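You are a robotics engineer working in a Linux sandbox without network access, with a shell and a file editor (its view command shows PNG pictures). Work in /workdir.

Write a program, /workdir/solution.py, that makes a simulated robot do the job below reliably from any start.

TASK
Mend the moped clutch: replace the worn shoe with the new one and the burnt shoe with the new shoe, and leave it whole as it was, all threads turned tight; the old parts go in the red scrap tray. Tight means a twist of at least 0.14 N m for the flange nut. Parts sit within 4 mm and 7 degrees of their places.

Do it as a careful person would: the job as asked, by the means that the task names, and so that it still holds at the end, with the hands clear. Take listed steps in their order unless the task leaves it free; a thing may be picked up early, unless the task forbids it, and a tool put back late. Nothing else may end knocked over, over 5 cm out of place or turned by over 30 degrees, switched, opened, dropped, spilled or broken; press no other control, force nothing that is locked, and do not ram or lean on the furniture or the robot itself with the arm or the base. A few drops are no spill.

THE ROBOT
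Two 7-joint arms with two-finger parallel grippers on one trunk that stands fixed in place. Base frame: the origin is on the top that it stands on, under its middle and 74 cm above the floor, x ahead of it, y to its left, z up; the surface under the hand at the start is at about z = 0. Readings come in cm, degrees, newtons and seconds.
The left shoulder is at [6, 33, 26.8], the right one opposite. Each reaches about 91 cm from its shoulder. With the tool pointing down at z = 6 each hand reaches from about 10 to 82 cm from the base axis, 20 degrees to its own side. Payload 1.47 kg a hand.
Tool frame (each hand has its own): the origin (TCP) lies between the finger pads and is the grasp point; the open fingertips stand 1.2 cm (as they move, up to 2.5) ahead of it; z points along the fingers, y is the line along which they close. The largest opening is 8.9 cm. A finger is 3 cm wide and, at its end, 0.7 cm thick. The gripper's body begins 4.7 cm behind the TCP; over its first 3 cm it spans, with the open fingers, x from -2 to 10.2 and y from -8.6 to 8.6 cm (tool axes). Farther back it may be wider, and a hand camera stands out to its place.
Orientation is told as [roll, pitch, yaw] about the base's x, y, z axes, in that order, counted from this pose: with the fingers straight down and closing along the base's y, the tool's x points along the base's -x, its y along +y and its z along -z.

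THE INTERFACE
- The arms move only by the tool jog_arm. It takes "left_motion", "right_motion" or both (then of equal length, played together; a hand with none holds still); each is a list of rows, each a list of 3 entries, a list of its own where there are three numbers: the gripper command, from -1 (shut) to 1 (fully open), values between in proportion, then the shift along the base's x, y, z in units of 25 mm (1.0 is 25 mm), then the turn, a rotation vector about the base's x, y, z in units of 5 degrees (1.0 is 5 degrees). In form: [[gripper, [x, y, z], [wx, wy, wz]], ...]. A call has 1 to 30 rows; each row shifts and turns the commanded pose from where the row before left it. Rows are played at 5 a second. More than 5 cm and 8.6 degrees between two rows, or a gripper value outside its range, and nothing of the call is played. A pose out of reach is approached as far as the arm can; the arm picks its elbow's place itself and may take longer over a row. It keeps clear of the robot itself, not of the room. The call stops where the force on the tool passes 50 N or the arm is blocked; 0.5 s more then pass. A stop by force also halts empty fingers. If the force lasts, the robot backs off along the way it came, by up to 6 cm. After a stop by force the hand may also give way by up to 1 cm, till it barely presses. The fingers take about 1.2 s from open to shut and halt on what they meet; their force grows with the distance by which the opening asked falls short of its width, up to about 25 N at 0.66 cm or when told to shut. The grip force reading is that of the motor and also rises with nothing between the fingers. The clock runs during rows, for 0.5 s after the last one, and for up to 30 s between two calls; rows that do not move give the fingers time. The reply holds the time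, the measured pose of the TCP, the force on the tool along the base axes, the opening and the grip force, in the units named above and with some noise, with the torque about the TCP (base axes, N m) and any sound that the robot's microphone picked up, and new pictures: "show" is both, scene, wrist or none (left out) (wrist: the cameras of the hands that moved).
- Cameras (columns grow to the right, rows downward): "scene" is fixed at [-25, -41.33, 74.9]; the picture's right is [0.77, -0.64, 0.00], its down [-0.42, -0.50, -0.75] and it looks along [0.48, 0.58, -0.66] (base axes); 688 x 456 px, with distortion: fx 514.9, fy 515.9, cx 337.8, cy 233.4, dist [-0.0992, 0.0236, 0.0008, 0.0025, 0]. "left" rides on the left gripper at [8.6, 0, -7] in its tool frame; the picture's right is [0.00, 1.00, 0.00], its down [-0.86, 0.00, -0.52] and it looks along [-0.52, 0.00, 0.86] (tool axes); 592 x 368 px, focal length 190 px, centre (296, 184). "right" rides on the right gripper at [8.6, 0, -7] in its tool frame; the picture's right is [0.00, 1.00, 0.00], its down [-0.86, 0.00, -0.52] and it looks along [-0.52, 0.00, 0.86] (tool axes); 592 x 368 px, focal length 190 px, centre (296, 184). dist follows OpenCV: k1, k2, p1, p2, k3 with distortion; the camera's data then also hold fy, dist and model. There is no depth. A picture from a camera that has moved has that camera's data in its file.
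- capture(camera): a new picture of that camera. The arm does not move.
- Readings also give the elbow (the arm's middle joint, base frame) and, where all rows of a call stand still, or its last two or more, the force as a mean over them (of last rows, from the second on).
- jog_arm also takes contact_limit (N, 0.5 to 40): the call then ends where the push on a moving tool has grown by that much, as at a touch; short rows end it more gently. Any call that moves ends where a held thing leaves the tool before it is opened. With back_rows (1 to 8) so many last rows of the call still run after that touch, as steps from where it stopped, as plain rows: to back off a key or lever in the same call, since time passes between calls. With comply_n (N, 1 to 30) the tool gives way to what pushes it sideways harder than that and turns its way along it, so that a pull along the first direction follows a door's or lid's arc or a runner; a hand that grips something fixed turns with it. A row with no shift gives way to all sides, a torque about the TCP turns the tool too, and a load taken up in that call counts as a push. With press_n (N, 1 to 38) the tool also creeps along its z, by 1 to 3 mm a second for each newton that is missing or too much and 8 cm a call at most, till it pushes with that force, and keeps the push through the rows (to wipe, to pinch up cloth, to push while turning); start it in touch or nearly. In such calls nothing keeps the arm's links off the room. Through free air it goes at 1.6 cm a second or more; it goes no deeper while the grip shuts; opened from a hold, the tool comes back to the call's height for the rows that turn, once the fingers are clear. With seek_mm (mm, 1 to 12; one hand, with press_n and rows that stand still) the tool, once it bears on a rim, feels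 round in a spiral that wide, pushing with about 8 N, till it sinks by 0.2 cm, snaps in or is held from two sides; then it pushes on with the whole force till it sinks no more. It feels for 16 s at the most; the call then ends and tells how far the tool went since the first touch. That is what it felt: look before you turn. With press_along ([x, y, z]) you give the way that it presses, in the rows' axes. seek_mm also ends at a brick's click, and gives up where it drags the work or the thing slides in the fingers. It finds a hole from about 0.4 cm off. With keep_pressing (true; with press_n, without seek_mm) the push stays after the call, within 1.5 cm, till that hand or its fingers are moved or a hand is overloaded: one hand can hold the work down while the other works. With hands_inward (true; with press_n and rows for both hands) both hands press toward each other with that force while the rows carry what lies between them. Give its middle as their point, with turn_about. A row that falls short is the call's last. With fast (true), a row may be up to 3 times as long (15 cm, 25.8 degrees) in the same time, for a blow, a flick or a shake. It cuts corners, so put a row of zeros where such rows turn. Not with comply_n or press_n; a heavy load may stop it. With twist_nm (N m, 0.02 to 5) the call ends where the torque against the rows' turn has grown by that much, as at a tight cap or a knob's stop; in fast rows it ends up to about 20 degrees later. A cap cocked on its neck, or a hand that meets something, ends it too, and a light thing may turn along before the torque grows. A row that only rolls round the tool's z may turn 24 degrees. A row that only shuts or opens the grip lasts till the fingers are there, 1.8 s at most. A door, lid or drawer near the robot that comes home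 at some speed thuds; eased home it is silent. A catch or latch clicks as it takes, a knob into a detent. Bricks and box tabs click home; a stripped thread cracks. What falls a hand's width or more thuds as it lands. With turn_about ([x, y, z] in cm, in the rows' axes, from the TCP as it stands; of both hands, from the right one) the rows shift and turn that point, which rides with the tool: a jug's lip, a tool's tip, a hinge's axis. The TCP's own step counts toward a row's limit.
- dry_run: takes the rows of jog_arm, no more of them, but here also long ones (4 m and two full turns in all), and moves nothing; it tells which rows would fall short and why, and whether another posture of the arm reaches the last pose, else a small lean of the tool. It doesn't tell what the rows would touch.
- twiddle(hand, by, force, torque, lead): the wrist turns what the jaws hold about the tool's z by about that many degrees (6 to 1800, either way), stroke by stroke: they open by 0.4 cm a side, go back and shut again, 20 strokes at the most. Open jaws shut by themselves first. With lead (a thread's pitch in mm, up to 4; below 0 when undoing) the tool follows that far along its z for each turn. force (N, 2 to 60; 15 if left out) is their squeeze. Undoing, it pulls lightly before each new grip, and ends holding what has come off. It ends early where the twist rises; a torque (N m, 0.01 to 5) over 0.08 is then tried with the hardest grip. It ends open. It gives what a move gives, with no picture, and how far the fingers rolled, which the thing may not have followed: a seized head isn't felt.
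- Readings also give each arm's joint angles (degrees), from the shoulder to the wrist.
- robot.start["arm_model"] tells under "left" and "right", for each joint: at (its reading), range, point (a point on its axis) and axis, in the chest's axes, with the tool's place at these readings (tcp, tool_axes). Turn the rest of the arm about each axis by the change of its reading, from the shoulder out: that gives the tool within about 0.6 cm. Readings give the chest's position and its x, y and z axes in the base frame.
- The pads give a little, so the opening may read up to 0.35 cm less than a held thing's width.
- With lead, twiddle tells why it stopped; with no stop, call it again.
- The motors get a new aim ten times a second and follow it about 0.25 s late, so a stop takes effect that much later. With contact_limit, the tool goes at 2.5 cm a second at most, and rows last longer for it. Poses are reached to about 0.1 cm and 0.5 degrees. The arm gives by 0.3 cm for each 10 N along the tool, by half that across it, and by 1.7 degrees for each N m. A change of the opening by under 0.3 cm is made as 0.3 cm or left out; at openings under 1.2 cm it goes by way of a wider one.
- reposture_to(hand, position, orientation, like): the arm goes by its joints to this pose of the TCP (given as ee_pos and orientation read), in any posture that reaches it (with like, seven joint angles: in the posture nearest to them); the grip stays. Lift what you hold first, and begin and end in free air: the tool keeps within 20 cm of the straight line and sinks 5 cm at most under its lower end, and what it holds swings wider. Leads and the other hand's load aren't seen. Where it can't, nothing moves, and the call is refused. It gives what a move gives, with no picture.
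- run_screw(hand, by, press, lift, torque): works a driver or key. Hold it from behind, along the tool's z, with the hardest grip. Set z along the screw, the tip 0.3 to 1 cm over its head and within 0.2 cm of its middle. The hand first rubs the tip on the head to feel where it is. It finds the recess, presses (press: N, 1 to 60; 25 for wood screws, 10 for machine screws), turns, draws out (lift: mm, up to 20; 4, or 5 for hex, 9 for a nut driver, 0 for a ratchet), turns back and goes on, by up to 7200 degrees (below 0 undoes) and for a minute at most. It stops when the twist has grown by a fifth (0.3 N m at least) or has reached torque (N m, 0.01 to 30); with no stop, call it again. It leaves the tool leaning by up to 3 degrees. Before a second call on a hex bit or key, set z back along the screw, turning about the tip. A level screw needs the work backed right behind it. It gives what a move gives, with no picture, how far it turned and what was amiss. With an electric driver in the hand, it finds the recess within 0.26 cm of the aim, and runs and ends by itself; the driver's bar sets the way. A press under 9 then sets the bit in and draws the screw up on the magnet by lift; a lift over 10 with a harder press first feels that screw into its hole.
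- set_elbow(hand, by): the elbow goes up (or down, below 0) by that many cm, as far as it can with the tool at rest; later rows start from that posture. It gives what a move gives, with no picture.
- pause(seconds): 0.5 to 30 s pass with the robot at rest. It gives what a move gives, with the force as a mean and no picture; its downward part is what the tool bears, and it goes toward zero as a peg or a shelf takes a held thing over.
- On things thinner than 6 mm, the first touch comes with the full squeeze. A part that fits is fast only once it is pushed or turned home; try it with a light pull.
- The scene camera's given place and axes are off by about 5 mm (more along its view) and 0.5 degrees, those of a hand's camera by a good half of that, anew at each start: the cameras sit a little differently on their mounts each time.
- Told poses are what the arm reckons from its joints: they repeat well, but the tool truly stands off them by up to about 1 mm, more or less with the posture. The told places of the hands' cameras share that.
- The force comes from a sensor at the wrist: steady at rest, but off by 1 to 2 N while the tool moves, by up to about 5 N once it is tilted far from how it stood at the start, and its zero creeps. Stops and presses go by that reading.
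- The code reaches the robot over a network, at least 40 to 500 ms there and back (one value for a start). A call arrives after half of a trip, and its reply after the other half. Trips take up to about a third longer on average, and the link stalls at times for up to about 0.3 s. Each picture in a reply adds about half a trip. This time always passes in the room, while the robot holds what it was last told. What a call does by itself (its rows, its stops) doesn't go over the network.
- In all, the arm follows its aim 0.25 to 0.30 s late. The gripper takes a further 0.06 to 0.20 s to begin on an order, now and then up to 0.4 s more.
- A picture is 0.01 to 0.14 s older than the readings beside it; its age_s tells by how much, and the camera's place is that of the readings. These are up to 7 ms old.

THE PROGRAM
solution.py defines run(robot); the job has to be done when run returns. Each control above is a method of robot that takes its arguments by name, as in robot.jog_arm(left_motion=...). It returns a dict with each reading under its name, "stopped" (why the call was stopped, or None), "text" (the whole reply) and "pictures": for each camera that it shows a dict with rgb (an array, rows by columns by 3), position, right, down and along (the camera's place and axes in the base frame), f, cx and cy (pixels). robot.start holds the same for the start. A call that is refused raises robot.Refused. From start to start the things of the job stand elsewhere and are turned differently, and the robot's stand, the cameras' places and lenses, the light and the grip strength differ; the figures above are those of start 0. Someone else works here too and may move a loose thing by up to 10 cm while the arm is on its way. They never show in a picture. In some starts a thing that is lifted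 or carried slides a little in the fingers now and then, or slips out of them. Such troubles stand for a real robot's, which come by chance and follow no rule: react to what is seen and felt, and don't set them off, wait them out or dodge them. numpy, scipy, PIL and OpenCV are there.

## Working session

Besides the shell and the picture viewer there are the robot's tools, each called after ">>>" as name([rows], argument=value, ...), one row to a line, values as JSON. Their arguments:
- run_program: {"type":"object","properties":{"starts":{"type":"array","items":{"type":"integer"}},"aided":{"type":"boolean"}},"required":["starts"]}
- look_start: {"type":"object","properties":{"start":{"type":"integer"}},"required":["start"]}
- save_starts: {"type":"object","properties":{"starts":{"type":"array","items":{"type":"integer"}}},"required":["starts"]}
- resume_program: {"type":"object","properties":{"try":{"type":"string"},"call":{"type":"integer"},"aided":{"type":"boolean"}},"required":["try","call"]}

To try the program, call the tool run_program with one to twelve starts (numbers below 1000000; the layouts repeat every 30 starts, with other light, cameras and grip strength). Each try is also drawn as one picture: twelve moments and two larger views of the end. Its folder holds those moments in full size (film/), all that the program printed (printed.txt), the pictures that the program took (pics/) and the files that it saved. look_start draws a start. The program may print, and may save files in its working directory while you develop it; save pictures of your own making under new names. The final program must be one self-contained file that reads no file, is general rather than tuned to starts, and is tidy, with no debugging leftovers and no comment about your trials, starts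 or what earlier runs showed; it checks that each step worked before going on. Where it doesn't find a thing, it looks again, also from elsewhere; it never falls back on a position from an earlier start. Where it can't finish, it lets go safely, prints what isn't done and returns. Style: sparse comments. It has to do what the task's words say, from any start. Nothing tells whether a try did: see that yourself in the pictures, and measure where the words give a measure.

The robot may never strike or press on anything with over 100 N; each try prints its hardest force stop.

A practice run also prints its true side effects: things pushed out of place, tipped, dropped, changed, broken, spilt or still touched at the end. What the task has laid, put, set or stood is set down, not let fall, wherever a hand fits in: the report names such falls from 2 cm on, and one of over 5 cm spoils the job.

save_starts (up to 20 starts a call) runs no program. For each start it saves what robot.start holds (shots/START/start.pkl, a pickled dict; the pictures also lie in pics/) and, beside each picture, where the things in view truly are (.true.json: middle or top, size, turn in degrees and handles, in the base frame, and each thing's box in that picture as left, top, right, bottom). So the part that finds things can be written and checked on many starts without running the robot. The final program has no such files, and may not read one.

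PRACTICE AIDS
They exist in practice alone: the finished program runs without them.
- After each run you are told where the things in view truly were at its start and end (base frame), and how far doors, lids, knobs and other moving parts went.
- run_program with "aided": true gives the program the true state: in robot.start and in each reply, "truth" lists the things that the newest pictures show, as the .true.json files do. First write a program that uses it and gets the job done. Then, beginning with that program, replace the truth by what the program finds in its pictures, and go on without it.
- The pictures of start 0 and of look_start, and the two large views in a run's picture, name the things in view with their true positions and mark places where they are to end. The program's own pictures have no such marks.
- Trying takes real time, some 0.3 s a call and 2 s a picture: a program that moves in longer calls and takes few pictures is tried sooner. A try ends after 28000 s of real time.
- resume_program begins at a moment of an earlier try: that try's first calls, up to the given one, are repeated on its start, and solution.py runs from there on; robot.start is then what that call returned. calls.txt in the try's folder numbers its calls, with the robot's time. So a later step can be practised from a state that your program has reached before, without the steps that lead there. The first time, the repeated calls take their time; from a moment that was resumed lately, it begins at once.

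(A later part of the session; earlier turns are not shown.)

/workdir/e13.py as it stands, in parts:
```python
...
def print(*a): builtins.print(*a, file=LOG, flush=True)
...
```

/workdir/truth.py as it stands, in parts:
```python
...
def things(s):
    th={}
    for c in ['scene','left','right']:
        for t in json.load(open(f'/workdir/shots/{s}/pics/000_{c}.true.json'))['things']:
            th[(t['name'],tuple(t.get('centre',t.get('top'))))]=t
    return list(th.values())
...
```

```bash
cd /workdir; cat src/b_vision.py; cat src/dev0.py; cat mk2.sh
```

```text
# ---------------------------------------------------------------- pictures

TINTS = {'yellow': (.5, .5, -1), 'orange': (1, -1, 0), 'blue': (-.8, -.2, 1), 'red': (1, -.5, -.5),
         'light': (.33, .33, .33), 'any': (0, 0, 0)}


def between(value, low, high, soft=.04):
    return np.clip(np.minimum(value - low, high - value) / (2 * soft) + .5, 0, 1)


class View:
    """A picture of the hand camera. mount is the error of the camera's told pose."""

    def __init__(self, picture, mount, hand, width):
        self.rgb = picture['rgb'].astype(np.float32)
        self.light = 255 * (self.rgb / 255) ** 1.6
        self.told = pose(*picture['position'])
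        self.told[:3, :3] = np.transpose([picture['right'], picture['down'], picture['along']])
        self.focal = picture['f']
        self.centre = np.array([picture['cx'], picture['cy']]) - .5
        self.size = np.array(self.rgb.shape[1::-1])
        self.camera = self.told @ mount
        self.fingers = self.cover([apply(hand, finger_points(width, side)) for side in (1, -1)], 2)
        self.fingers[int(.88 * self.size[1]):] = True
        self.colours = self.classify()

    def classify(self):
        red, green, blue = cv2.split(np.log(cv2.GaussianBlur(self.rgb, (0, 0), .6) + 4))
        r, b = red - green, blue - green
        greenish = (between(r, -.5, -.12) * between(b, -.4, .08) > .5) & ~self.fingers
        bright = green - np.median(green[greenish] if greenish.any() else green)
        if greenish.mean() > .05:  # the mat serves as a colour reference
            r, b = r - np.median(r[greenish]) - .25, b - np.median(b[greenish]) - .14
        colours = {'mat': between(r, -.5, -.13) * between(b, -.4, .04),
                   'yellow': between(r, -.1, .5) * between(b, -9, -.7),
                   'orange': between(r, .2, .85) * between(b, -9, -.15),
                   'red': between(r, .7, 9) * between(b, -.5, .4),
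                   'blue': between(r, -9, -.15) * between(b, .2, 9),
                   'brass': between(r, -.05, .4) * between(b, -9, -.14),
                   'grey': between(r, -.13, .15) * between(b, -.2, .2)}
        colours['light'] = colours['grey'] * between(bright, .4, 9, .15)
        return {name: (image * ~self.fingers).astype(np.float32) for name, image in colours.items()}

    def project(self, points, camera=None):
        camera = self.camera if camera is None else camera
        local = (points - camera[:3, 3]) @ camera[:3, :3]
        return self.focal * local[..., :2] / np.maximum(local[..., 2:], .5) + self.centre

    def cover(self, solids, grow=1):
        """Mask of the pixels that convex point sets hide."""
        mask = np.zeros(self.rgb.shape[:2], np.uint8)
        for points in solids:
            cv2.fillConvexPoly(mask, cv2.convexHull(np.round(self.project(points)).astype(np.int32)), 1)
        return cv2.dilate(mask, np.ones((2 * grow + 1,) * 2, np.uint8)) > 0

    def sample(self, image, points):
        """An image's values at a two-dimensional array of points, 0 outside."""
        pixels = self.project(points).astype(np.float32)
        return cv2.remap(image, pixels[..., 0], pixels[..., 1], cv2.INTER_LINEAR)

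    def match(self, edges, T, hidden, reach):
        """For each visible model point: the point, the picture's edge near it, its normal, and if there is one."""
        eye = apply(inv(T), self.camera[:3, 3])
        local, tangent, outward = edges[:, :3], edges[:, 3:6], edges[:, 6:9]
        pixels = self.project(apply(T, local))
        facing = ((eye - local) * outward).sum(1) / norm(eye - local, axis=1)
        seen = ((pixels > 3) & (pixels < self.size - 4)).all(1) & ((edges[:, 12] == 0) | (facing * edges[:, 12] > .03))
        column, row = np.round(pixels[seen]).astype(int).T
        seen[seen] = ~hidden[row, column]
        local, pixels, tint = local[seen], pixels[seen], edges[seen, 9:12]
        if not seen.any():
            return local, pixels, pixels, seen[seen]
        along = self.project(apply(T, local + .01 * tangent[seen])) - pixels
        normal = along[:, ::-1] * [1, -1] / norm(along, axis=1)[:, None]
        normal *= np.sign(((self.project(apply(T, local + .01 * outward[seen])) - pixels) * normal).sum(1))[:, None]
        offsets = np.arange(-reach - 1, reach + 1.1, .5)
        grid = (pixels[:, None] + normal[:, None] * offsets[:, None]).astype(np.float32)
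        profile = cv2.remap(self.light, grid[..., 0], grid[..., 1], cv2.INTER_CUBIC, borderMode=cv2.BORDER_REPLICATE)
        fall = profile[:, :-2] - profile[:, 2:]
        fall = np.where(tint.any(1)[:, None], (fall * tint[:, None]).sum(2), norm(fall, axis=2) / 1.7)
        before, peak, after = fall[:, :-2], fall[:, 1:-1], fall[:, 2:]
        strong = (peak >= before) & (peak >= after) & (peak > .8 + .03 * profile[:, 2:-2].mean(2))
        merit = np.where(strong, peak, 0) * np.exp(-.5 * (offsets[2:-2] / reach) ** 2)
        best = np.arange(len(local)), merit.argmax(1)
        curve = np.minimum(before[best] - 2 * peak[best] + after[best], -1e-6)
        offset = offsets[2:-2][best[1]] + .25 * np.clip((before[best] - after[best]) / curve, -2, 2)
        return local, pixels + normal * offset[:, None], normal, merit[best] > 0


class Fit:
    """Fits a shape's edges to pictures. spread is the leeway of the pose along and about its own axes."""

    def __init__(self, shape, views, start, spread, solids=(), reaches=(6, 4, 2.5, 1.5), mount_spread=(0,) * 6):
        spread = np.r_[spread, mount_spread, .25]
        free = np.flatnonzero(spread)
        state = np.zeros(13)
        hidden = [view.fingers | view.cover(solids) for view in views]

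        def residuals(x):
            T, mount = start @ nudge(x[:6]), nudge(x[6:12])
            return np.concatenate([
                ((view.project(apply(T, local), view.camera @ mount) - edge) * normal).sum(1) + x[12]
                for view, (local, edge, normal, _) in zip(views, matches)])

        for reach in reaches:
            T = start @ nudge(state[:6])
            matches = [view.match(shape.edges(apply(inv(T), view.camera[:3, 3])), T, mask, reach)
                       for view, mask in zip(views, hidden)]
            found = np.concatenate([match[3] for match in matches])
            for _ in range(3):
                error = residuals(state)
                J = np.transpose([(residuals(state + 1e-3 * np.eye(13)[k]) - error) / 1e-3 for k in free])
                weight = found / (1 + (error / (.3 * reach)) ** 2) ** 2 / (.25 * reach) ** 2
                normal_matrix = J.T @ (J * weight[:, None]) + np.diag(spread[free] ** -2)
                state[free] -= np.linalg.solve(normal_matrix, J.T @ (weight * error) + state[free] / spread[free] ** 2)
        self.pose, self.mount = start @ nudge(state[:6]), nudge(state[6:12])
        self.count = int((found & (abs(residuals(state)) < .8)).sum())
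        self.share = self.count / max(len(found), 1)
        self.good = self.share > shape.share and self.count >= shape.count


def spot(shape, view, area, height=0., cell=.3):
    """Poses within area (x0, x1, y0, y1) at which the picture has a shape's colours, as (score, pose), best first."""
    half = int(max(abs(points[:, :2]).max() for points, _, _ in shape.colours) / cell * 1.42) + 1
    xs, ys = (np.arange(low - half * cell, high + (half + 1) * cell, cell) for low, high in (area[:2], area[2:]))
    grid = np.stack(np.meshgrid(xs, ys, [height], indexing='ij'), -1)[:, :, 0]
    layers = [view.sample(view.colours[colour], grid + [0, 0, points[0, 2]]) for points, colour, _ in shape.colours]
    yaws = np.arange(0, shape.period, shape.yaw_step)
    scores = np.zeros((len(yaws), len(xs), len(ys)), np.float32)
    for score, yaw in zip(scores, yaws):
        for layer, (points, _, weight) in zip(layers, shape.colours):
            kernel = np.zeros((2 * half + 1,) * 2, np.float32)
            cells = np.round(apply(pose(yaw=yaw), points)[:, :2] / cell).astype(int) + half
            np.add.at(kernel, tuple(cells.T), weight / len(points))
            score += cv2.filter2D(layer, -1, kernel, borderType=cv2.BORDER_CONSTANT)
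    scores, grid = scores[:, half:-half, half:-half], grid[half:-half, half:-half]
    best, found = scores.max(0), []
    while len(found) < 4 and best.max() > shape.score:
        i, j = np.unravel_index(best.argmax(), best.shape)
        found.append((float(best[i, j]), pose(*grid[i, j], yaws[scores[:, i, j].argmax()])))
        best[norm(grid - grid[i, j], axis=2) < shape.spacing] = 0
    return found


# ---------------------------------------------------------------- shapes

def edge(points, tangent, outward, tint, facing=0):
    """Edge points; the tint falls in the outward direction. facing 1 or -1: only seen from outside or inside."""
    n = len(points)
    return np.c_[points, np.broadcast_to(tangent, (n, 3)), np.broadcast_to(outward, (n, 3)),
                 np.tile([*TINTS[tint], facing], (n, 1))]


def arc(radius, first, last, z, n, tint, sign=1, facing=0, centre=(0, 0, 0)):
    angles = first + (last - first) * (np.arange(n) + .5) / n
    return edge(polar(radius, angles, z) + centre, polar(1, angles + 90), polar(sign, angles), tint, facing * sign)


def outline(corners, z, n, tint, sign=1, facing=0, closed=True):
    corners = np.c_[np.array(corners)[:, :2], np.full(len(corners), z)]
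    sides = list(zip(corners, np.roll(corners, -1, 0)))[:None if closed else -1]
    return np.vstack([edge(a + np.outer((np.arange(n) + 1) / (n + 1), b - a), (b - a) / norm(b - a),
                           sign * np.cross(b - a, [0, 0, 1]) / norm(b - a), tint, facing * sign) for a, b in sides])


def oblong(x, y, z=0.):
    return np.array([(x, -y, z), (x, y, z), (-x, y, z), (-x, -y, z)], float)


def ring(radius, z=0., n=24, centre=(0, 0, 0)):
    return polar(radius, np.arange(n) * 360 / n, z) + centre


def border(corners, n=8):
    return np.vstack([np.linspace(a, b, n, endpoint=False) for a, b in zip(corners, np.roll(corners, -1, 0))])


def prism(corners, bottom, top):
    return np.vstack([corners * [1, 1, 0] + [0, 0, z] for z in (bottom, top)])


class Shape:
    """A kind of thing: its edges, its colours as (points, colour, weight), and convex solids that enclose it."""
    period, yaw_step, spacing, score = 360, 6, 5., .6
    share, count = .5, 30
    lines = None

    def edges(self, eye):
        return self.lines


class Plate(Shape):
    period = 180
    bolts = oblong(4.1, 5.9)
    lines = np.vstack([outline(oblong(5.18, 7.), .77, 30, 'yellow', facing=-1),
                       outline(oblong(5.18, 7.), 0, 30, 'yellow', facing=1)]
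                      + [outline(ring(.56, n=6, centre=bolt), z, 3, 'yellow', -1, facing)
                         for bolt in bolts for z, facing in ((1.22, -1), (.77, 1))])
    colours = [(border(oblong(4.7, 6.6, .8))[abs(border(oblong(4.7, 6.6))[:, 1]) > 4], 'yellow', .7),
               (border(oblong(6.6, 8.2)), 'mat', .5), (ring(3., .8), 'mat', -.5)]
    solids = [prism(oblong(5.2, 7), 0, 1.3), prism(ring(4.75), 2.8, 3.5), prism(ring(.85), 3.5, 6.6),
              prism(ring(.6), 6.6, 9.9)]
    score = .55


class Tray(Shape):
    period, spacing = 180, 10.
    lines = outline(oblong(9.6, 7.6), 2.5, 20, 'red', facing=-1)
    colours = [(np.vstack([border(oblong(9.2, 7.2, 2.)), border(oblong(8.4, 6.4, 2.))]), 'red', .6),
               (border(oblong(11., 9., 2.)), 'mat', .4), (border(oblong(10.3, 8.3, 2.)), 'red', -.4)]
    solids = [prism(oblong(9.7, 7.7), 0, 2.6)]


PIVOT = np.array([3.7, 0, 0])
POSTS = polar(3.7, np.array([37.5, 132.5]))


def shoe_edges(metal, lining):
    return np.vstack([
        arc(2.51, 3, 150, 1.83, 40, metal, -1), arc(4.89, 2, 21, 1.83, 6, metal),
        arc(1.18, 180, 360, 1.83, 20, metal, centre=PIVOT), arc(.39, 0, 360, 1.83, 14, metal, -1, centre=PIVOT),
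        outline(polar(np.array([4.5, 2.5]), 152.6), 1.83, 10, metal, closed=False),
        arc(4.46, 27, 146, 1.81, 40, metal), arc(5.17, 27, 146, 1.8, 40, lining),
        outline(polar(np.array([4.5, 5.2]), 23.6), 1.8, 3, lining, closed=False),
        outline(polar(np.array([5.2, 4.5]), 148.7), 1.8, 3, lining, closed=False)])


class Shoe(Shape):
    lines = shoe_edges('light', 'orange')
    around = np.vstack([polar(6., np.arange(0, 160, 12)), polar(1.6, np.arange(30, 150, 20)),
                        polar(3.7, np.array([-32, 166]))])
    colours = [(polar(4.83, np.arange(28, 146, 5), 1.8), 'orange', .4),
               (polar(np.array([[3.], [3.9]]), np.arange(-10, 150, 8), 1.8).reshape(-1, 3), 'light', .35),
               (around + [0, 0, 1.8], 'light', -.25), (around + [0, 0, 1.8], 'mat', .25)]
    solids = [prism(polar(np.array([[2.4], [5.2]]), np.linspace(a, a + 43, 4)).reshape(-1, 3), 0, 1.9)
              for a in (-19, 24, 67, 110)] + [prism(ring(.25, n=8, centre=post), 1.8, 2.8) for post in POSTS]
    middle = np.array([.2, 1.9, 0])
    width, opening = 3., 4.1


class OldShoe(Shoe):
    lines = shoe_edges('any', 'any')
    colours = [(Shoe.colours[1][0], 'grey', .65), (Shoe.around + [0, 0, 1.8], 'grey', -.35),
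               (Shoe.around + [0, 0, 1.8], 'mat', .35)]


class Spring(Shape):
    period, spacing, count = 180, 2.5, 20
    eyes = np.array([(2.5, 0, 0), (-2.5, 0, 0)])
    lines = np.vstack([np.vstack([arc(.54, first, first + 280, .16, 14, 'blue', centre=eye),
                                  arc(.31, 0, 360, .16, 12, 'blue', -1, centre=eye)])
                       for eye, first in zip(eyes, (-140, 40))])
    colours = [(np.array([(x, y, .55) for x in np.linspace(-1.2, 1.2, 9) for y in (-.25, 0, .25)]), 'blue', .6),
               (np.vstack([ring(.42, .15, 8, eye) for eye in eyes]), 'blue', .4),
               (border(oblong(3.6, 1.1, .5)), 'blue', -.8)]
    solids = [prism(oblong(3.05, .55), 0, 1.1)]
    middle = np.zeros(3)
    width, opening = 1.04, 2.2

    def edges(self, eye):
        side = np.cross([1, 0, 0], eye - [0, 0, .56])
        side /= norm(side)
        axis = np.linspace([-1.1, 0, .56], [1.1, 0, .56], 10)
        return np.vstack([self.lines] + [edge(axis + .48 * s, [1, 0, 0], s, 'blue') for s in (side, -side)])


class Nut(Shape):
    period, yaw_step, spacing, count, score = 60, 15, 2.5, 14, .5
    lines = np.vstack([outline(ring(.99, n=6), 1.28, 4, 'yellow', facing=-1),
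                       arc(.48, 0, 360, 1.28, 16, 'yellow', -1), arc(1.08, 0, 360, .1, 30, 'yellow', facing=1)])
    colours = [(ring(.72, 1.28, 12), 'brass', .65), (ring(2.1, .6), 'mat', .35), (ring(2.1, .6), 'brass', -.6)]
    solids = [prism(ring(1.08), 0, 1.3)]
    middle = np.zeros(3)
    width, opening = 1.68, 3.2


class Bell(Shape):
    period, spacing, count = 60, 8., 50
    holes = polar(3.6, np.arange(30, 360, 60))
    lines = np.vstack([arc(5.57, 0, 360, 3.36, 120, 'any', facing=-1), arc(5.65, 0, 360, 0, 80, 'any', facing=1)]
                      + [arc(.81, 0, 360, 3.38, 16, 'light', -1, centre=hole) for hole in holes])
    colours = [(np.vstack([ring(5., 3.4), polar(3.6, np.arange(0, 360, 60), 3.4)]), 'light', .7),
               (holes + [0, 0, 3.4], 'light', -.3), (ring(6.8, 3.4), 'mat', .3), (ring(6.4, 3.4), 'light', -.4)]
    solids = [prism(ring(5.65), 0, 3.4), prism(ring(1.6), 3.4, 5.)]
    middle = np.zeros(3)
    width, opening = 3.1, 4.6


PLATE, TRAY, SHOE, OLD_SHOE, SPRING, NUT, BELL = Plate(), Tray(), Shoe(), OldShoe(), Spring(), Nut(), Bell()


import builtins, pickle
LOG = open('log.txt', 'w')
def log(*a): builtins.print(*a, file=LOG, flush=True)
def fmt(T):
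    lean = difference(level(T) @ (DOWN if T[2, 2] < 0 else np.eye(4)), T)[1]
    return '(%.2f %.2f %.2f y%.1f t%.1f,%.1f)' % (*T[:3, 3], yaw_of(T), lean[0], lean[1])
#!/bin/bash
cd /workdir; cat src/a_arm.py src/b_vision.py "$@" > solution.py; python -c "import ast;ast.parse(open('/workdir/solution.py').read())"
```

```bash
cd /workdir; cat t1.py; cat e14.py; cat truth.py; ls runs | tail -30
```

```text
import pickle,time,sys
exec(open('src/a_arm.py').read()); exec(open('src/b_vision.py').read())
from truth import things
def fmt(T): return '(%.2f %.2f %.2f y%.1f)'%(*T[:3,3],yaw_of(T))
class Group(Shape):
    def __init__(s,*m): s.m=m
    def edges(s,eye):
        out=[]
        for sh,T in s.m:
            e=sh.edges(apply(inv(T),eye)); out.append(np.c_[apply(T,e[:,:3]),e[:,3:6]@T[:3,:3].T,e[:,6:9]@T[:3,:3].T,e[:,9:]])
        return np.vstack(out)
for s in [7,20,26,8,27]:
    L=[pickle.load(open(f'runs/017_start{s}/s{k}.pkl','rb')) for k in range(9)]
    V=[View(p,np.eye(4),T,w) for p,T,w in L]
    Tr=things(s); C=[t for t in Tr if t['name']=='clutch bell'][0]['centre']
    print('==',s,C,[(np.round(np.array(t['centre'])-apply(pose(yaw=t['yaw']),[.2,1.9,0]),1)[:2].tolist(),t['yaw']) for t in Tr if t['name']=='new shoe'])
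    for sh in (PLATE,TRAY,SHOE):
        t=time.time(); out=[]
        for k in range(5):
            for sc,T in spot(sh,V[k],(-8,55,-35,50),cell=.4):
                f=Fit(sh,[V[k]],T,(.5,.5,0,0,0,5),[apply(T,prism(ring(5.7),3.6,7))] if sh is PLATE else [],reaches=(3,2,1.5))
                out.append('%d:%.2f(%.1f %.1f %.0f)%.2f'%(k,sc,*f.pose[:2,3],yaw_of(f.pose),f.share))
        print(type(sh).__name__,round(time.time()-t,1),' '.join(out))
    H=pose(C[0]+.2,C[1]-.2,0,2); sol=[apply(H,prism(ring(5.75),3.6,7))]
    f=Fit(PLATE,V[5:],H,(1,1,0,0,0,5),sol,(8,6,4,2.5,1.5,1.5),(.3,.3,.3,.3,.3,.3)); print('cal',fmt(f.pose),f.mount[:3,3].round(2),difference(np.eye(4),f.mount)[1].round(2),f.count,round(f.share,2))
    V=[View(p,f.mount,T,w) for p,T,w in L]
    for v in V[5:]:
        g=Fit(PLATE,[v],f.pose,(.2,.2,.1,0,0,0),sol); b=Fit(BELL,[v],g.pose@pose(z=3.6),(.2,.2,.1,0,0,5),[apply(H,prism(ring(1.6),7,10))]); n=Fit(NUT,[v],g.pose@pose(z=8.6),(.1,.1,.1,0,0,5),reaches=(2,1.5))
        print('   ',(g.pose[:3,3]-f.pose[:3,3]).round(2),g.count,round(g.share,2),'bell',(b.pose[:3,3]-g.pose[:3,3]).round(2),round(yaw_of(b.pose),1),round(b.share,2),'nut',(n.pose[:3,3]-g.pose[:3,3]).round(2),round(yaw_of(n.pose),1),round(n.share,2))

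def run(robot):
    left, right = Arm(robot, 'left'), Arm(robot, 'right')
    right.reposture(tool(38, -38, 36, 180))
    left.reposture(tool(26, 18, 30, 0, 31))
    n = [0]
    def cap():
        d = robot.capture(camera='left')
        pickle.dump((d['pictures']['left'], left.pose, left.width), open('s%d.pkl' % n[0], 'wb')); n[0] += 1
    cap()
    for T in [tool(24, -6, 30, 0, 31), tool(36, -10, 29, 180), tool(36, 12, 29, 180), tool(33, 34, 29, 180)]:
        path = left.sweep(left.aim, T, 4.5); log(left.reaches(path)); left.follow(path); log(fmt(left.pose), left.reading('joint angles')); cap()
    C = [t for t in robot.start['truth'] if t['name'] == 'clutch bell'][0]['centre']
    az = left.chain.bearing(pose(*C))[1]
    for d in (315, 225, 135, 45):
        T = tool(C[0], C[1], 17, az + d)
        path = left.sweep(left.aim, T, 4.5); log(left.reaches(path)); left.follow(path); log(fmt(left.pose), left.reading('joint angles')); cap()
    left.go(at_height(left.aim, 28))
    for flip in (1, -1):
        T = tool(24, 18, 28, -40 - 60 * flip); log(left.chain.solve(T, flip))
        try:
            left.reposture(T, flip); log(left.reply['t'], fmt(left.pose), left.reading('joint angles'), left.reading('elbow'), left.flip)
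            T = tool(13, 20, 14, -62 + 120 * flip)
            path = left.sweep(left.aim, T, 4.5); log(left.reaches(path)); left.follow(path); log(fmt(left.pose), left.reading('joint angles'), left.reading('elbow'))
            left.go(at_height(T, 8)); log(fmt(left.pose), left.reading('joint angles'), left.reading('elbow'))
            left.go(at_height(T, 14))
            T = tool(26, 18, 28, -40 + 60 * flip); left.follow(left.sweep(left.aim, T, 4.5)); log(fmt(left.pose), left.reading('joint angles'), left.reading('elbow'))
            left.reposture(tool(26, 18, 28, 90)); log(left.reply['t'], fmt(left.pose), left.reading('joint angles'))
        except Mishap as e: log('MISHAP', e, fmt(left.pose), left.reading('joint angles'))
import json,pickle
def things(s):
    th={}
    for c in ['scene','left','right']:
        for t in json.load(open(f'/workdir/shots/{s}/pics/000_{c}.true.json'))['things']:
            th[(t['name'],tuple(t.get('centre',t.get('top'))))]=t
    return list(th.values())
def start(s): return pickle.load(open(f'/workdir/shots/{s}/start.pkl','rb'))
010_start1
011_start1
012_start7
013_start7
014_start1
014_start12
014_start15
014_start16
014_start2
014_start20
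014_start21
014_start3
014_start4
014_start6
014_start8
014_start9
015_start1
015_start12
015_start2
015_start3
015_start4
015_start6
015_start8
015_start9
016_start1
017_start20
017_start26
017_start27
017_start7
017_start8
```

View /workdir/start0/pics/000_scene.png

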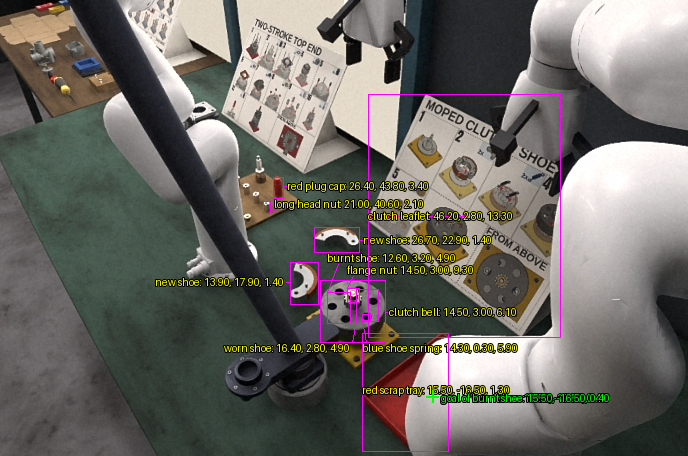

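```bash
cd /workdir; cat mont.py; ls runs/017_start7 runs/017_start7/pics; cat e9.py | head -80
```

```text
import sys,pickle,cv2,numpy as np
def load(f):
    if f.endswith('.pkl'): return pickle.load(open(f,'rb'))[0]['rgb'][...,::-1]
    return cv2.imread(f)
def mont(files,out,sc=1.0,cols=2,flip=False,crop=None):
    ims=[load(f) for f in files]
    if crop: ims=[i[crop[1]:crop[3],crop[0]:crop[2]] for i in ims]
    if flip: ims=[i[::-1,::-1] for i in ims]
    ims=[cv2.resize(np.ascontiguousarray(i),None,fx=sc,fy=sc,interpolation=cv2.INTER_CUBIC) for i in ims]
    H=max(i.shape[0] for i in ims);W=max(i.shape[1] for i in ims)
    rows=(len(ims)+cols-1)//cols
    m=np.zeros((rows*H,cols*W,3),np.uint8)
    for k,i in enumerate(ims):
        m[k//cols*H:k//cols*H+i.shape[0],k%cols*W:k%cols*W+i.shape[1]]=i
        cv2.putText(m,files[k].split('/')[-1].rsplit('.',1)[0],(k%cols*W+4,k//cols*H+14),0,0.5,(0,255,255),1)
    cv2.imwrite(out,m)
if __name__=='__main__':
    import argparse
    a=argparse.ArgumentParser();a.add_argument('f',nargs='+');a.add_argument('-o',default='/workdir/v/m.png');a.add_argument('-s',type=float,default=1);a.add_argument('-c',type=int,default=2);a.add_argument('--flip',action='store_true');a.add_argument('--crop',type=int,nargs=4)
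    a=a.parse_args();mont(a.f,a.o,a.s,a.c,a.flip,a.crop)
runs/017_start7:
calls.txt
film
film.png
log.txt
pics
printed.txt
s0.pkl
s1.pkl
s2.pkl
s3.pkl
s4.pkl
s5.pkl
s6.pkl
s7.pkl
s8.pkl
solution.py

runs/017_start7/pics:
000_left.json
000_left.png
000_right.json
000_right.png
000_scene.json
000_scene.png
004_left.json
004_left.png
007_left.json
007_left.png
011_left.json
011_left.png
014_left.json
014_left.png
017_left.json
017_left.png
021_left.json
021_left.png
024_left.json
024_left.png
028_left.json
028_left.png
031_left.json
031_left.png

def run(robot):
    D = Dev(robot)
    D.move('right', [33, -42, 36])
    D.move('left', [25, 15, 30], rot(0, 31)); D.cap('left', 'o0')
    D.move('left', [25, 15, 30], rot(0)); 
    D.move('left', [25, 15, 25], rot(90)); D.cap('left', 'o1')
    D.move('left', [25, 15, 25], rot(179)); D.cap('left', 'o2')
    D.grip('left', 3.5)
    h = 'left'
    def dry(p, dyaw):
        d = np.array(p) - D.pos(h)
        rows = [[D.g[h], [0, 0, 0], [0, 0, dyaw / 5]], [D.g[h], [d[0] / 2.5, d[1] / 2.5, 0], [0, 0, 0]], [D.g[h], [0, 0, d[2] / 2.5], [0, 0, 0]]]
        t = time.time(); r = robot.dry_run(left_motion=rows)
        return r, time.time() - t
    for p, dy in [((0.4, 20.4, 2.7), 0), ((0.4, 20.4, 2.7), -90), ((1.1, 11.2, 2.7), 0), ((14.5, 3, 8), -179), ((30, 10, 2.7), 0)]:
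        r, t = dry(p, dy); print(p, dy, t, r)
    D.cap('scene', 'sc')
```

```bash
cd /workdir; python mont.py runs/017_start7/s{0,1,2,3,4,5}.pkl -s 0.9 -c 2
```

```text
(no output)
```

View /workdir/v/m.png

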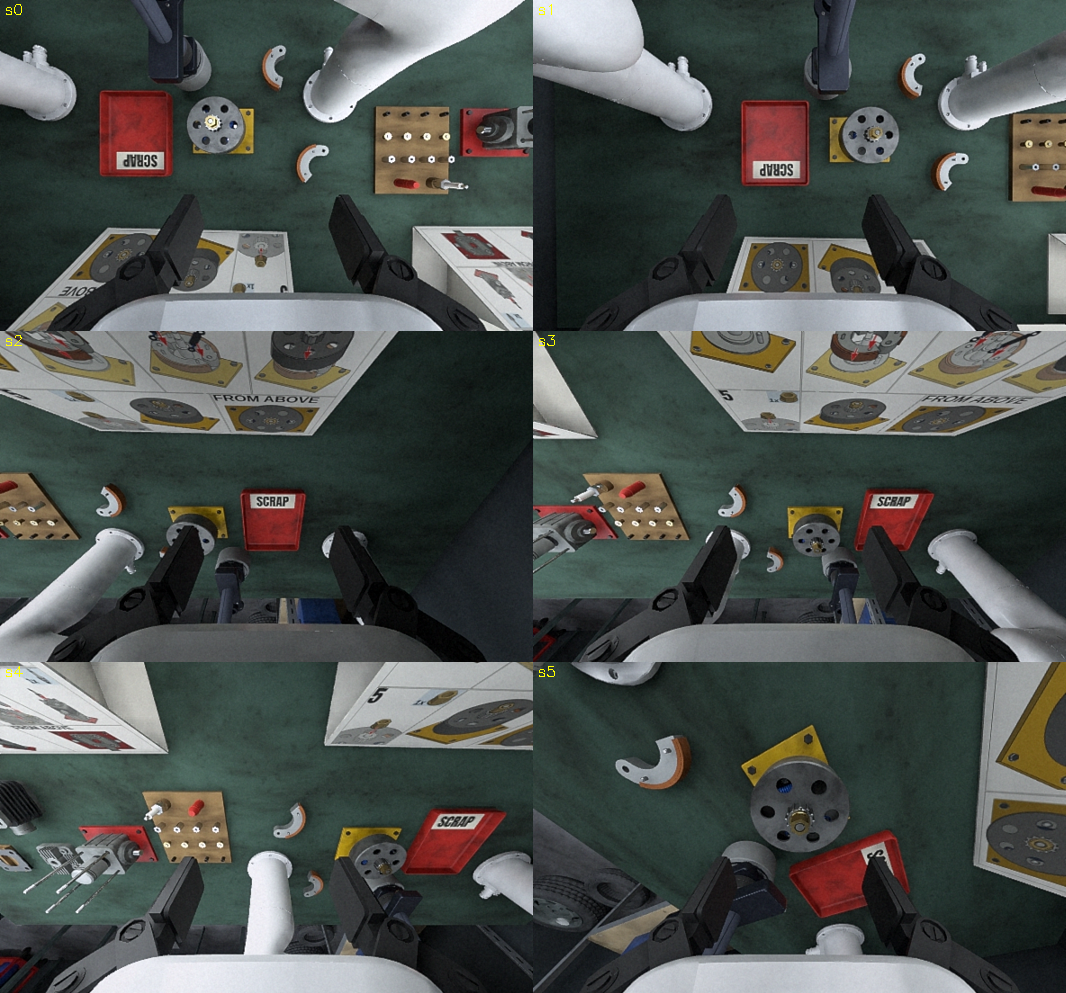

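```bash
cd /workdir; for f in e5.py e6.py e7.py e8.py e10.py e11.py; do echo "=== $f"; cat $f; done | cut -c1-260
```

```text
=== e5.py

def run(robot):
    D = Dev(robot)
    h = 'left'
    D.move(h, [29.5, 3, 14], rot(-90))
    D.move(h, [25, 3, 14], rot(-90), w=0)
    for tip in [9.3, 8.8, 8.3, 7.8, 7.3, 6.8, 6.3, 5.7]:
        D.move(h, [26.8, 3, tip + 2.45], rot(-90), hold=1)
        D.move(h, [28.8, 3, tip + 2.45], step=0.1, contact_limit=2)
        print('PROBE tip', tip, 'dist', 29.5 - D.pos(h)[0], D.last[h+'_wrist_force'], D.last[h+'_moment'])
        D.move(h, [26.8, 3, tip + 2.45], rot(-90))
    D.move(h, [26.8, 3, 14])
    D.move(h, [29.5, 3, 14])
    D.move(h, [29.5, 3, 11], step=0.1, contact_limit=2)
    print('PROBE top', D.pos(h))
    D.move(h, [25.8, 3, 14])
    D.move(h, [25.8, 3, 9])
    D.move(h, [25.8, 3, 7], step=0.1, contact_limit=2)
    print('PROBE shoe top', D.pos(h))
    D.rel(h, [0, 0, 5])
=== e6.py

def run(robot):
    D = Dev(robot)
    h = 'left'
    D.move(h, [29.7, 5.7, 14], rot(265), w=7.2, hold=3)
    D.move(h, [29.7, 5.7, 9], rot(265))
    D.move(h, [29.7, 5.7, 7.65], rot(265), step=0.2, contact_limit=3); D.cap(h, 's0')
    D.grip(h, 5.9, 3); D.cap(h, 's1'); D.truth(['spring'])
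    D.grip(h, 5.3, 3); D.cap(h, 's2'); D.truth(['spring'])
    for k in range(5):
        D.rel(h, [0, 0, 0.25], step=0.1)
    D.cap(h, 's3'); D.truth(['spring', 'worn', 'burnt'])
    D.rel(h, [0, 0, 6]); D.cap(h, 's4'); D.truth(['spring'])
    D.move(h, [22, 17, 14], rot(265))
    D.move(h, [22, 17, 3.5])
    D.move(h, [22, 17, 1.5], step=0.1, contact_limit=2);  D.cap(h, 's5')
    D.grip(h, 7.2, 3); D.cap(h, 's6'); D.truth(['spring'])
    D.rel(h, [0, 0, 10])
=== e7.py

def run(robot):
    D = Dev(robot)
    h = 'left'
    D.move(h, [29.5, 3, 15], rot(270))
    for name, c, yaw, put in [('a', (29.7, 5.7), 175, (22, 17)), ('b', (29.3, 0.3), 175, (22, 13))]:
        a = np.array([np.cos(np.radians(yaw)), np.sin(np.radians(yaw))])
        p = np.array(c) + 1.6 * a
        D.move(h, [*p, 14], rot(yaw), w=1.7, hold=3)
        D.move(h, [*p, 12], rot(yaw), hold=2)
        D.move(h, [*p, 8.2], rot(yaw), step=0.3, contact_limit=3, hold=2); D.cap(h, name + '0')
        D.grip(h, 0, 3); D.cap(h, name + '1'); D.truth(['spring'])
        for k in range(4):
            D.rel(h, [0, 0, 0.3], step=0.1)
        D.cap(h, name + '2'); D.truth(['spring', 'worn', 'burnt'])
        D.rel(h, [0, 0, 5]); D.cap(h, name + '3'); D.truth(['spring'])
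        D.move(h, [*put, 14])
        D.move(h, [*put, 3.5])
        D.move(h, [*put, 1.5], step=0.1, contact_limit=2);  D.cap(h, name + '4')
        D.grip(h, 2.5, 3); D.cap(h, name + '5'); D.truth(['spring'])
        D.rel(h, [0, 0, 12])
    D.move(h, [29.5, 3, 14], rot(175), w=8.9); D.cap(h, 'bare')
=== e8.py

def run(robot):
    D = Dev(robot)
    h = 'left'
    for name, c, yaw, put in [('a', (27.01, 3.22), 175.8, (27, -16.5)), ('b', (31.99, 2.78), 175.8, (35, -16.5))]:
        p = np.array(c)
        D.move(h, [*p, 14], rot(yaw), w=6.6, hold=3)
        D.move(h, [*p, 8.5], rot(yaw), hold=2)
        D.move(h, [*p, 7], rot(yaw), step=0.1, contact_limit=2); D.cap(h, name + '0')
        D.rel(h, [0, 0, 0.2])
        D.grip(h, 0, 3); D.cap(h, name + '1'); D.truth(['worn', 'burnt'])
        for k in range(4):
            D.rel(h, [0, 0, 0.6], step=0.1)
        D.cap(h, name + '2'); D.truth(['worn', 'burnt'])
        D.rel(h, [0, 0, 5]); D.cap(h, name + '3'); D.truth(['worn', 'burnt'])
        D.move(h, [*put, 15]); D.truth(['worn', 'burnt'])
        D.move(h, [*put, 5.5]); D.cap(h, name + '4');  D.truth(['worn', 'burnt'])
        D.move(h, [*put, 3], step=0.1, contact_limit=2)
        D.grip(h, 7, 3); D.cap(h, name + '5'); D.truth(['worn', 'burnt'])
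        D.rel(h, [0, 0, 10])
    D.move(h, [29.5, 3, 14], rot(175), w=8.9); D.cap(h, 'bare0')
    D.move(h, [29.5, 3, 8], rot(175), w=8.9); D.cap(h, 'bare1')
    D.move(h, [29.5, 3, 8], rot(225), w=8.9); D.cap(h, 'bare2')
    D.move(h, [29.5, 3, 8], rot(270), w=8.9); D.cap(h, 'bare3')
    D.move(h, [29.5, 3, 14], rot(270), w=8.9); D.cap(h, 'bare4')
    D.move(h, [29.5, 3, 14], rot(180), w=8.9); D.cap(h, 'bare5')
=== e10.py

def run(robot):
    D = Dev(robot)
    K = {h: Kin(robot.start, h) for h in ['left', 'right']}
    def post(h, p, R):
        q, e = K[h].ik(np.array(p, float), R)
        try:
            D.last = robot.reposture_to(hand=h, position=list(map(float, p)), orientation=euler(R), like=[float(v) for v in q])
        except robot.Refused as ex: print('REFUSED', ex)
        D.rep(h, 'post'); print(q.round(1), D.last[h + '_joint angles'])
    post('right', [38, -38, 36], rot(180))
    post('left', [28, 15, 25], rot(150))
    D.grip('left', 4); D.grip('right', 4)
    def dry(h, p, yaw, top=14):
        q, e = K[h].ik(np.array(p, float), rot(yaw))
        q0 = D.last[h + '_joint angles']
        y0 = D.last[h + '_orientation'][2]
        dyaw = (yaw - y0 + 180) % 360 - 180
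        az0 = K[h].sg * q0[0]; az1 = K[h].sg * q[0]
        want = -K[h].sg * (q[6] - q0[6]) + az1 - az0
        dyaw += 360 * round((want - dyaw) / 360)
        d = np.array(p) - D.pos(h); z1 = top - D.pos(h)[2]
        rows = [[D.g[h], [d[0] / 2.5 / 3, d[1] / 2.5 / 3, z1 / 2.5 / 3], [0, 0, dyaw / 15]]] * 3 + [[D.g[h], [0, 0, (d[2] - z1) / 2.5], [0, 0, 0]]]
        t = robot.dry_run(**{h + '_motion': rows})['text']
        if t.startswith('every'): return 'O'
        if 'another posture' in t: return 'p'
        if 'with the tool turned' in t: return 't'
        return '.'
    pts = [(0.4, 20.4, 2.7), (3.8, 21.6, 2.7), (2.8, 16.5, 2.7), (1.1, 11.2, 2.7), (6, 12.9, 2.7), (6.1, 17.9, 2.7), (9.8, 17, 2.7), (13, 21.6, 2.7), (16.3, 25.6, 2.7), (18.8, 40.4, 2.7), (22, 28, 2.7), (12.2, 8.5, 2.7), (14.5, 3, 8), (14.5, 3, 12), (14.5, -2,
    for p in pts:
        print('MAP left', p, ''.join(dry('left', p, y) for y in range(0, 360, 20)))
    post('left', [38, 45, 36], rot(180))
    post('right', [28, -10, 25], rot(200))
    for p in pts:
        print('MAP right', p, ''.join(dry('right', p, y) for y in range(0, 360, 20)))
=== e11.py

def run(robot):
    D = Dev(robot); h = 'left'
    post(D, 'right', [38, -38, 36], rot(180))
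    post(D, h, [30, 15, 25], rot(150))
    D.last = robot.capture(camera='scene')
    T = D.last['truth'] + robot.start['truth']
    C = np.array([t for t in T if t['name'] == 'clutch bell'][0]['centre'][:2])
    S = [t for t in T if t['name'] == 'new shoe']
    S.sort(key=lambda t: -np.hypot(t['centre'][0] - 6, t['centre'][1] - 33))
    t = S[0]; a = t['yaw']
    O = np.array([*t['centre'][:2], 0]) - rz(a) @ [0.2, 1.9, 0]
    g = O + rz(a + 75) @ [3.55, 0, 0]
    yaw = a + 75 + 90
    if -130 < (yaw + 180) % 360 - 180 < 10 or abs((yaw % 360) - 180) < 40: yaw += 180
    post(D, h, [g[0], g[1], 14], rot(yaw)); D.cap(h, 'n0')
    D.move(h, [g[0], g[1], 6], rot(yaw)); D.cap(h, 'n1')
    D.move(h, [g[0], g[1], 6], rot(yaw), w=4.6, hold=3)
    D.move(h, [g[0], g[1], 2.75], rot(yaw), step=0.4, contact_limit=5); D.cap(h, 'n2')
    D.grip(h, 0, 3)
    def state(tag):
        d = robot.capture(camera=h); D.last = d
        c = [t for t in d['truth'] if t['name'] == 'new shoe']
        if not c: print('S', tag, 'not seen'); return
        t = min(c, key=lambda t: np.linalg.norm(np.array(t['centre']) - D.pos(h)))
        print('S', tag, d['t'], (D.R(h).T @ (np.array(t['centre']) - D.pos(h))).round(2), round((t['yaw'] - d['left_orientation'][2]) % 360, 1), t['tilt'], d['left_width'], t['centre'])
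    state('grip')
    for k in range(4):
        D.move(h, [g[0], g[1], 14]); state('up')
        if k == 0: D.cap(h, 'n3')
        D.move(h, [g[0] + (4 if g[0] < 25 else -4), g[1] - 15, 15]); state('side')
        D.move(h, [g[0], g[1], 14]); state('back')
        if D.last['left_width'] < 1: break
        D.move(h, [g[0], g[1], 3.8]); state('down')
        D.move(h, [g[0], g[1], 2], step=0.2, contact_limit=3)
        D.grip(h, 4.6); D.move(h, [g[0], g[1], 2.75]); D.grip(h, 0); state('regrip')
    D.grip(h, 4.6); D.rel(h, [0, 0, 8])
```

```bash
cd /workdir; python - <<'E'
from truth import things
import numpy as np
for s in range(30):
    try: Tr=things(s)
    except Exception as e: print(s,e); continue
    C=[t for t in Tr if t['name']=='clutch bell'][0]['centre']
    sh=[(round(t['centre'][0],1),round(t['centre'][1],1),round(t['yaw']),round(np.hypot(t['centre'][0]-6,t['centre'][1]-33))) for t in Tr if t['name']=='new shoe']
    lf=[t for t in Tr if t['name']=='clutch leaflet']
    print(s,C[:2],sh,lf[0]['centre'][:2] if lf else None)
print(set(t['name'] for s in range(30) for t in things(s)))
print([t for t in things(0)])
E
```

```text
0 [14.5, 3.0] [(13.9, 17.9, -110, 17), (26.7, 22.9, -31, 23)] [46.2, 2.8]
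1 [29.5, 3.0] [(38.5, 12.4, 123, 38), (11.7, 16.3, 147, 18)] [56.0, 11.1]
2 [19.5, 3.0] [(30.5, 12.8, -3, 32), (32.7, -0.1, 47, 43)] [51.1, 3.1]
3 [14.5, 3.0] [(15.5, 18.9, 130, 17), (28.3, 6.7, -69, 34)] [47.4, 5.4]
4 [24.5, 8.0] [(34.9, 8.2, -37, 38), (16.3, 25.6, -87, 13)] [55.4, -1.2]
5 [24.5, 3.0] [(38.3, 28.9, 106, 33), (22.0, 27.8, 61, 17)] [53.9, -3.8]
6 [29.5, 8.0] [(20.1, 23.4, -142, 17), (39.6, 22.6, -158, 35)] [58.1, 1.8]
7 [14.5, 8.0] [(0.4, 20.4, -164, 14), (22.1, 28.4, 166, 17)] [47.3, 1.8]
8 [29.5, -7.0] [(13.1, 16.8, -123, 18), (29.5, 15.7, -57, 29)] [60.9, -8.3]
9 [24.5, 8.0] [(38.4, 9.4, 171, 40), (9.8, 17.0, -138, 16)] [56.1, -0.6]
10 [29.5, -7.0] [(48.0, 17.9, -173, 45), (16.7, 15.3, -124, 21)] [59.2, -13.1]
11 [29.5, -7.0] [(12.2, 8.5, 8, 25), (34.4, 17.1, 73, 33)] [55.8, 3.7]
12 [24.5, -2.0] [(15.1, 19.5, -56, 16), (37.9, 1.8, 130, 45)] [55.9, -2.9]
13 [24.5, 8.0] [(34.2, 25.7, 74, 29)] [51.1, 4.0]
14 [29.5, 3.0] [(34.4, 18.6, 91, 32), (20.8, 19.0, -10, 20)] [61.6, 9.8]
15 [19.5, -2.0] [(32.9, -1.0, 104, 43), (19.5, 13.4, 48, 24)] [52.2, -12.9]
16 [24.5, -2.0] [(25.0, 24.2, -125, 21), (27.9, 11.6, -41, 31)] [54.9, -2.0]
17 [19.5, 3.0] [(1.1, 11.2, 89, 22), (27.2, 27.2, 143, 22)] [52.4, 1.1]
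18 [19.5, 8.0] [(6.0, 12.9, 115, 20), (30.0, 31.5, 127, 24)] [50.4, 7.5]
19 [29.5, 3.0] [(18.6, 23.3, -120, 16), (16.1, 8.0, 126, 27)] [57.8, -3.8]
20 [19.5, 3.0] [(30.3, 5.7, -39, 37), (3.8, 21.6, 169, 12)] [50.1, -6.6]
21 [19.5, -2.0] [(22.3, 22.7, 45, 19), (31.6, 3.4, 173, 39)] [51.6, -9.5]
22 [14.5, 3.0] [(2.8, 16.5, 171, 17), (24.3, 18.4, 25, 23)] [44.7, -6.2]
23 [29.5, 3.0] [(6.1, 17.9, -115, 15), (41.2, 26.2, -91, 36)] [59.7, 2.8]
24 [19.5, 8.0] [(13.0, 21.6, -172, 13), (30.2, 21.2, -130, 27)] [50.5, 8.6]
25 [29.5, -7.0] [(17.9, 19.1, -27, 18), (32.2, 18.0, 102, 30)] [56.8, -0.1]
26 [24.5, 13.0] [(18.8, 40.4, -138, 15), (33.7, 33.2, -18, 28)] [52.8, 22.3]
27 [14.5, 3.0] [(25.2, -1.8, 154, 40), (12.3, 21.4, 68, 13)] [43.6, 2.9]
28 [29.5, 3.0] [(8.3, 15.0, 17, 18), (33.4, 16.8, -49, 32)] [61.7, 2.2]
29 [29.5, 3.0] [(24.6, 17.5, 12, 24), (38.0, 16.3, -99, 36)] [58.6, 11.0]
{'worn shoe', 'red plug cap', 'flange nut', 'burnt shoe', 'red scrap tray', 'clutch bell', 'engine leaflet', 'new spark plug', 'thick washer', 'wooden peg board', 'clutch leaflet', 'blue shoe spring', 'long head nut', 'hollow dowel', 'new shoe'}
[{'name': 'new shoe', 'centre': [13.9, 17.9, 1.4], 'size': [9.4, 6.2, 2.8], 'yaw': -110.0, 'tilt': 0, 'foot_top_z': [0.0, 2.8]}, {'name': 'new shoe', 'centre': [26.7, 22.9, 1.4], 'size': [9.4, 6.2, 2.8], 'yaw': -31.0, 'tilt': 0, 'foot_top_z': [0.0, 2.8], 'box': [461, 22, 539, 81]}, {'name': 'blue shoe spring', 'centre': [14.3, 0.3, 5.9], 'size': [6.1, 1.1, 1.0], 'yaw': 175.0, 'tilt': 0, 'foot_top_z': [5.4, 6.4]}, {'name': 'clutch bell', 'centre': [14.5, 3.0, 6.1], 'size': [11.3, 11.2, 5.0], 'yaw': -90.0, 'tilt': 0, 'foot_top_z': [3.6, 8.6]}, {'name': 'flange nut', 'centre': [14.5, 3.0, 9.3], 'size': [2.2, 2.1, 1.3], 'yaw': -90.0, 'tilt': 0, 'foot_top_z': [8.6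, 9.9]}, {'name': 'worn shoe', 'centre': [16.4, 2.8, 4.9], 'size': [9.4, 6.2, 2.8], 'yaw': -90.0, 'tilt': 0, 'foot_top_z': [3.5, 6.3]}, {'name': 'burnt shoe', 'centre': [12.6, 3.2, 4.9], 'size': [9.4, 6.2, 2.8], 'yaw': 90.0, 'tilt': 0, 'foot_top_z': [3.5, 6.3]}, {'name': 'red scrap tray', 'top': [15.5, -16.5, 0.4], 'size': [14.0, 18.0], 'yaw': -90.0}, {'name': 'clutch leaflet', 'centre': [46.2, 2.8, 13.3], 'size': [42.0, 19.3, 26.5], 'yaw': -91.0, 'tilt': 0, 'foot_top_z': [0.0, 26.5], 'box': [222, 114, 592, 303]}, {'name': 'red scrap tray', 'centre': [15.5, -16.5, 1.3], 'size': [15.0, 19.0, 2.5], 'yaw': -90.0, 'tilt': 0, 'foot_top_z': [0.0, 2.5], 'box': [196, 0, 304, 40]}, {'name': 'red plug cap', 'centre': [26.4, 43.8, 3.4], 'size': [2.0, 2.0, 5.0], 'yaw': -90.0, 'tilt': 0, 'foot_top_z': [0.9, 5.9]}, {'name': 'long head nut', 'centre': [21.0, 40.6, 2.1], 'size': [1.3, 1.5, 2.4], 'yaw': -90.0, 'tilt': 0, 'foot_top_z': [0.9, 3.3]}]
```

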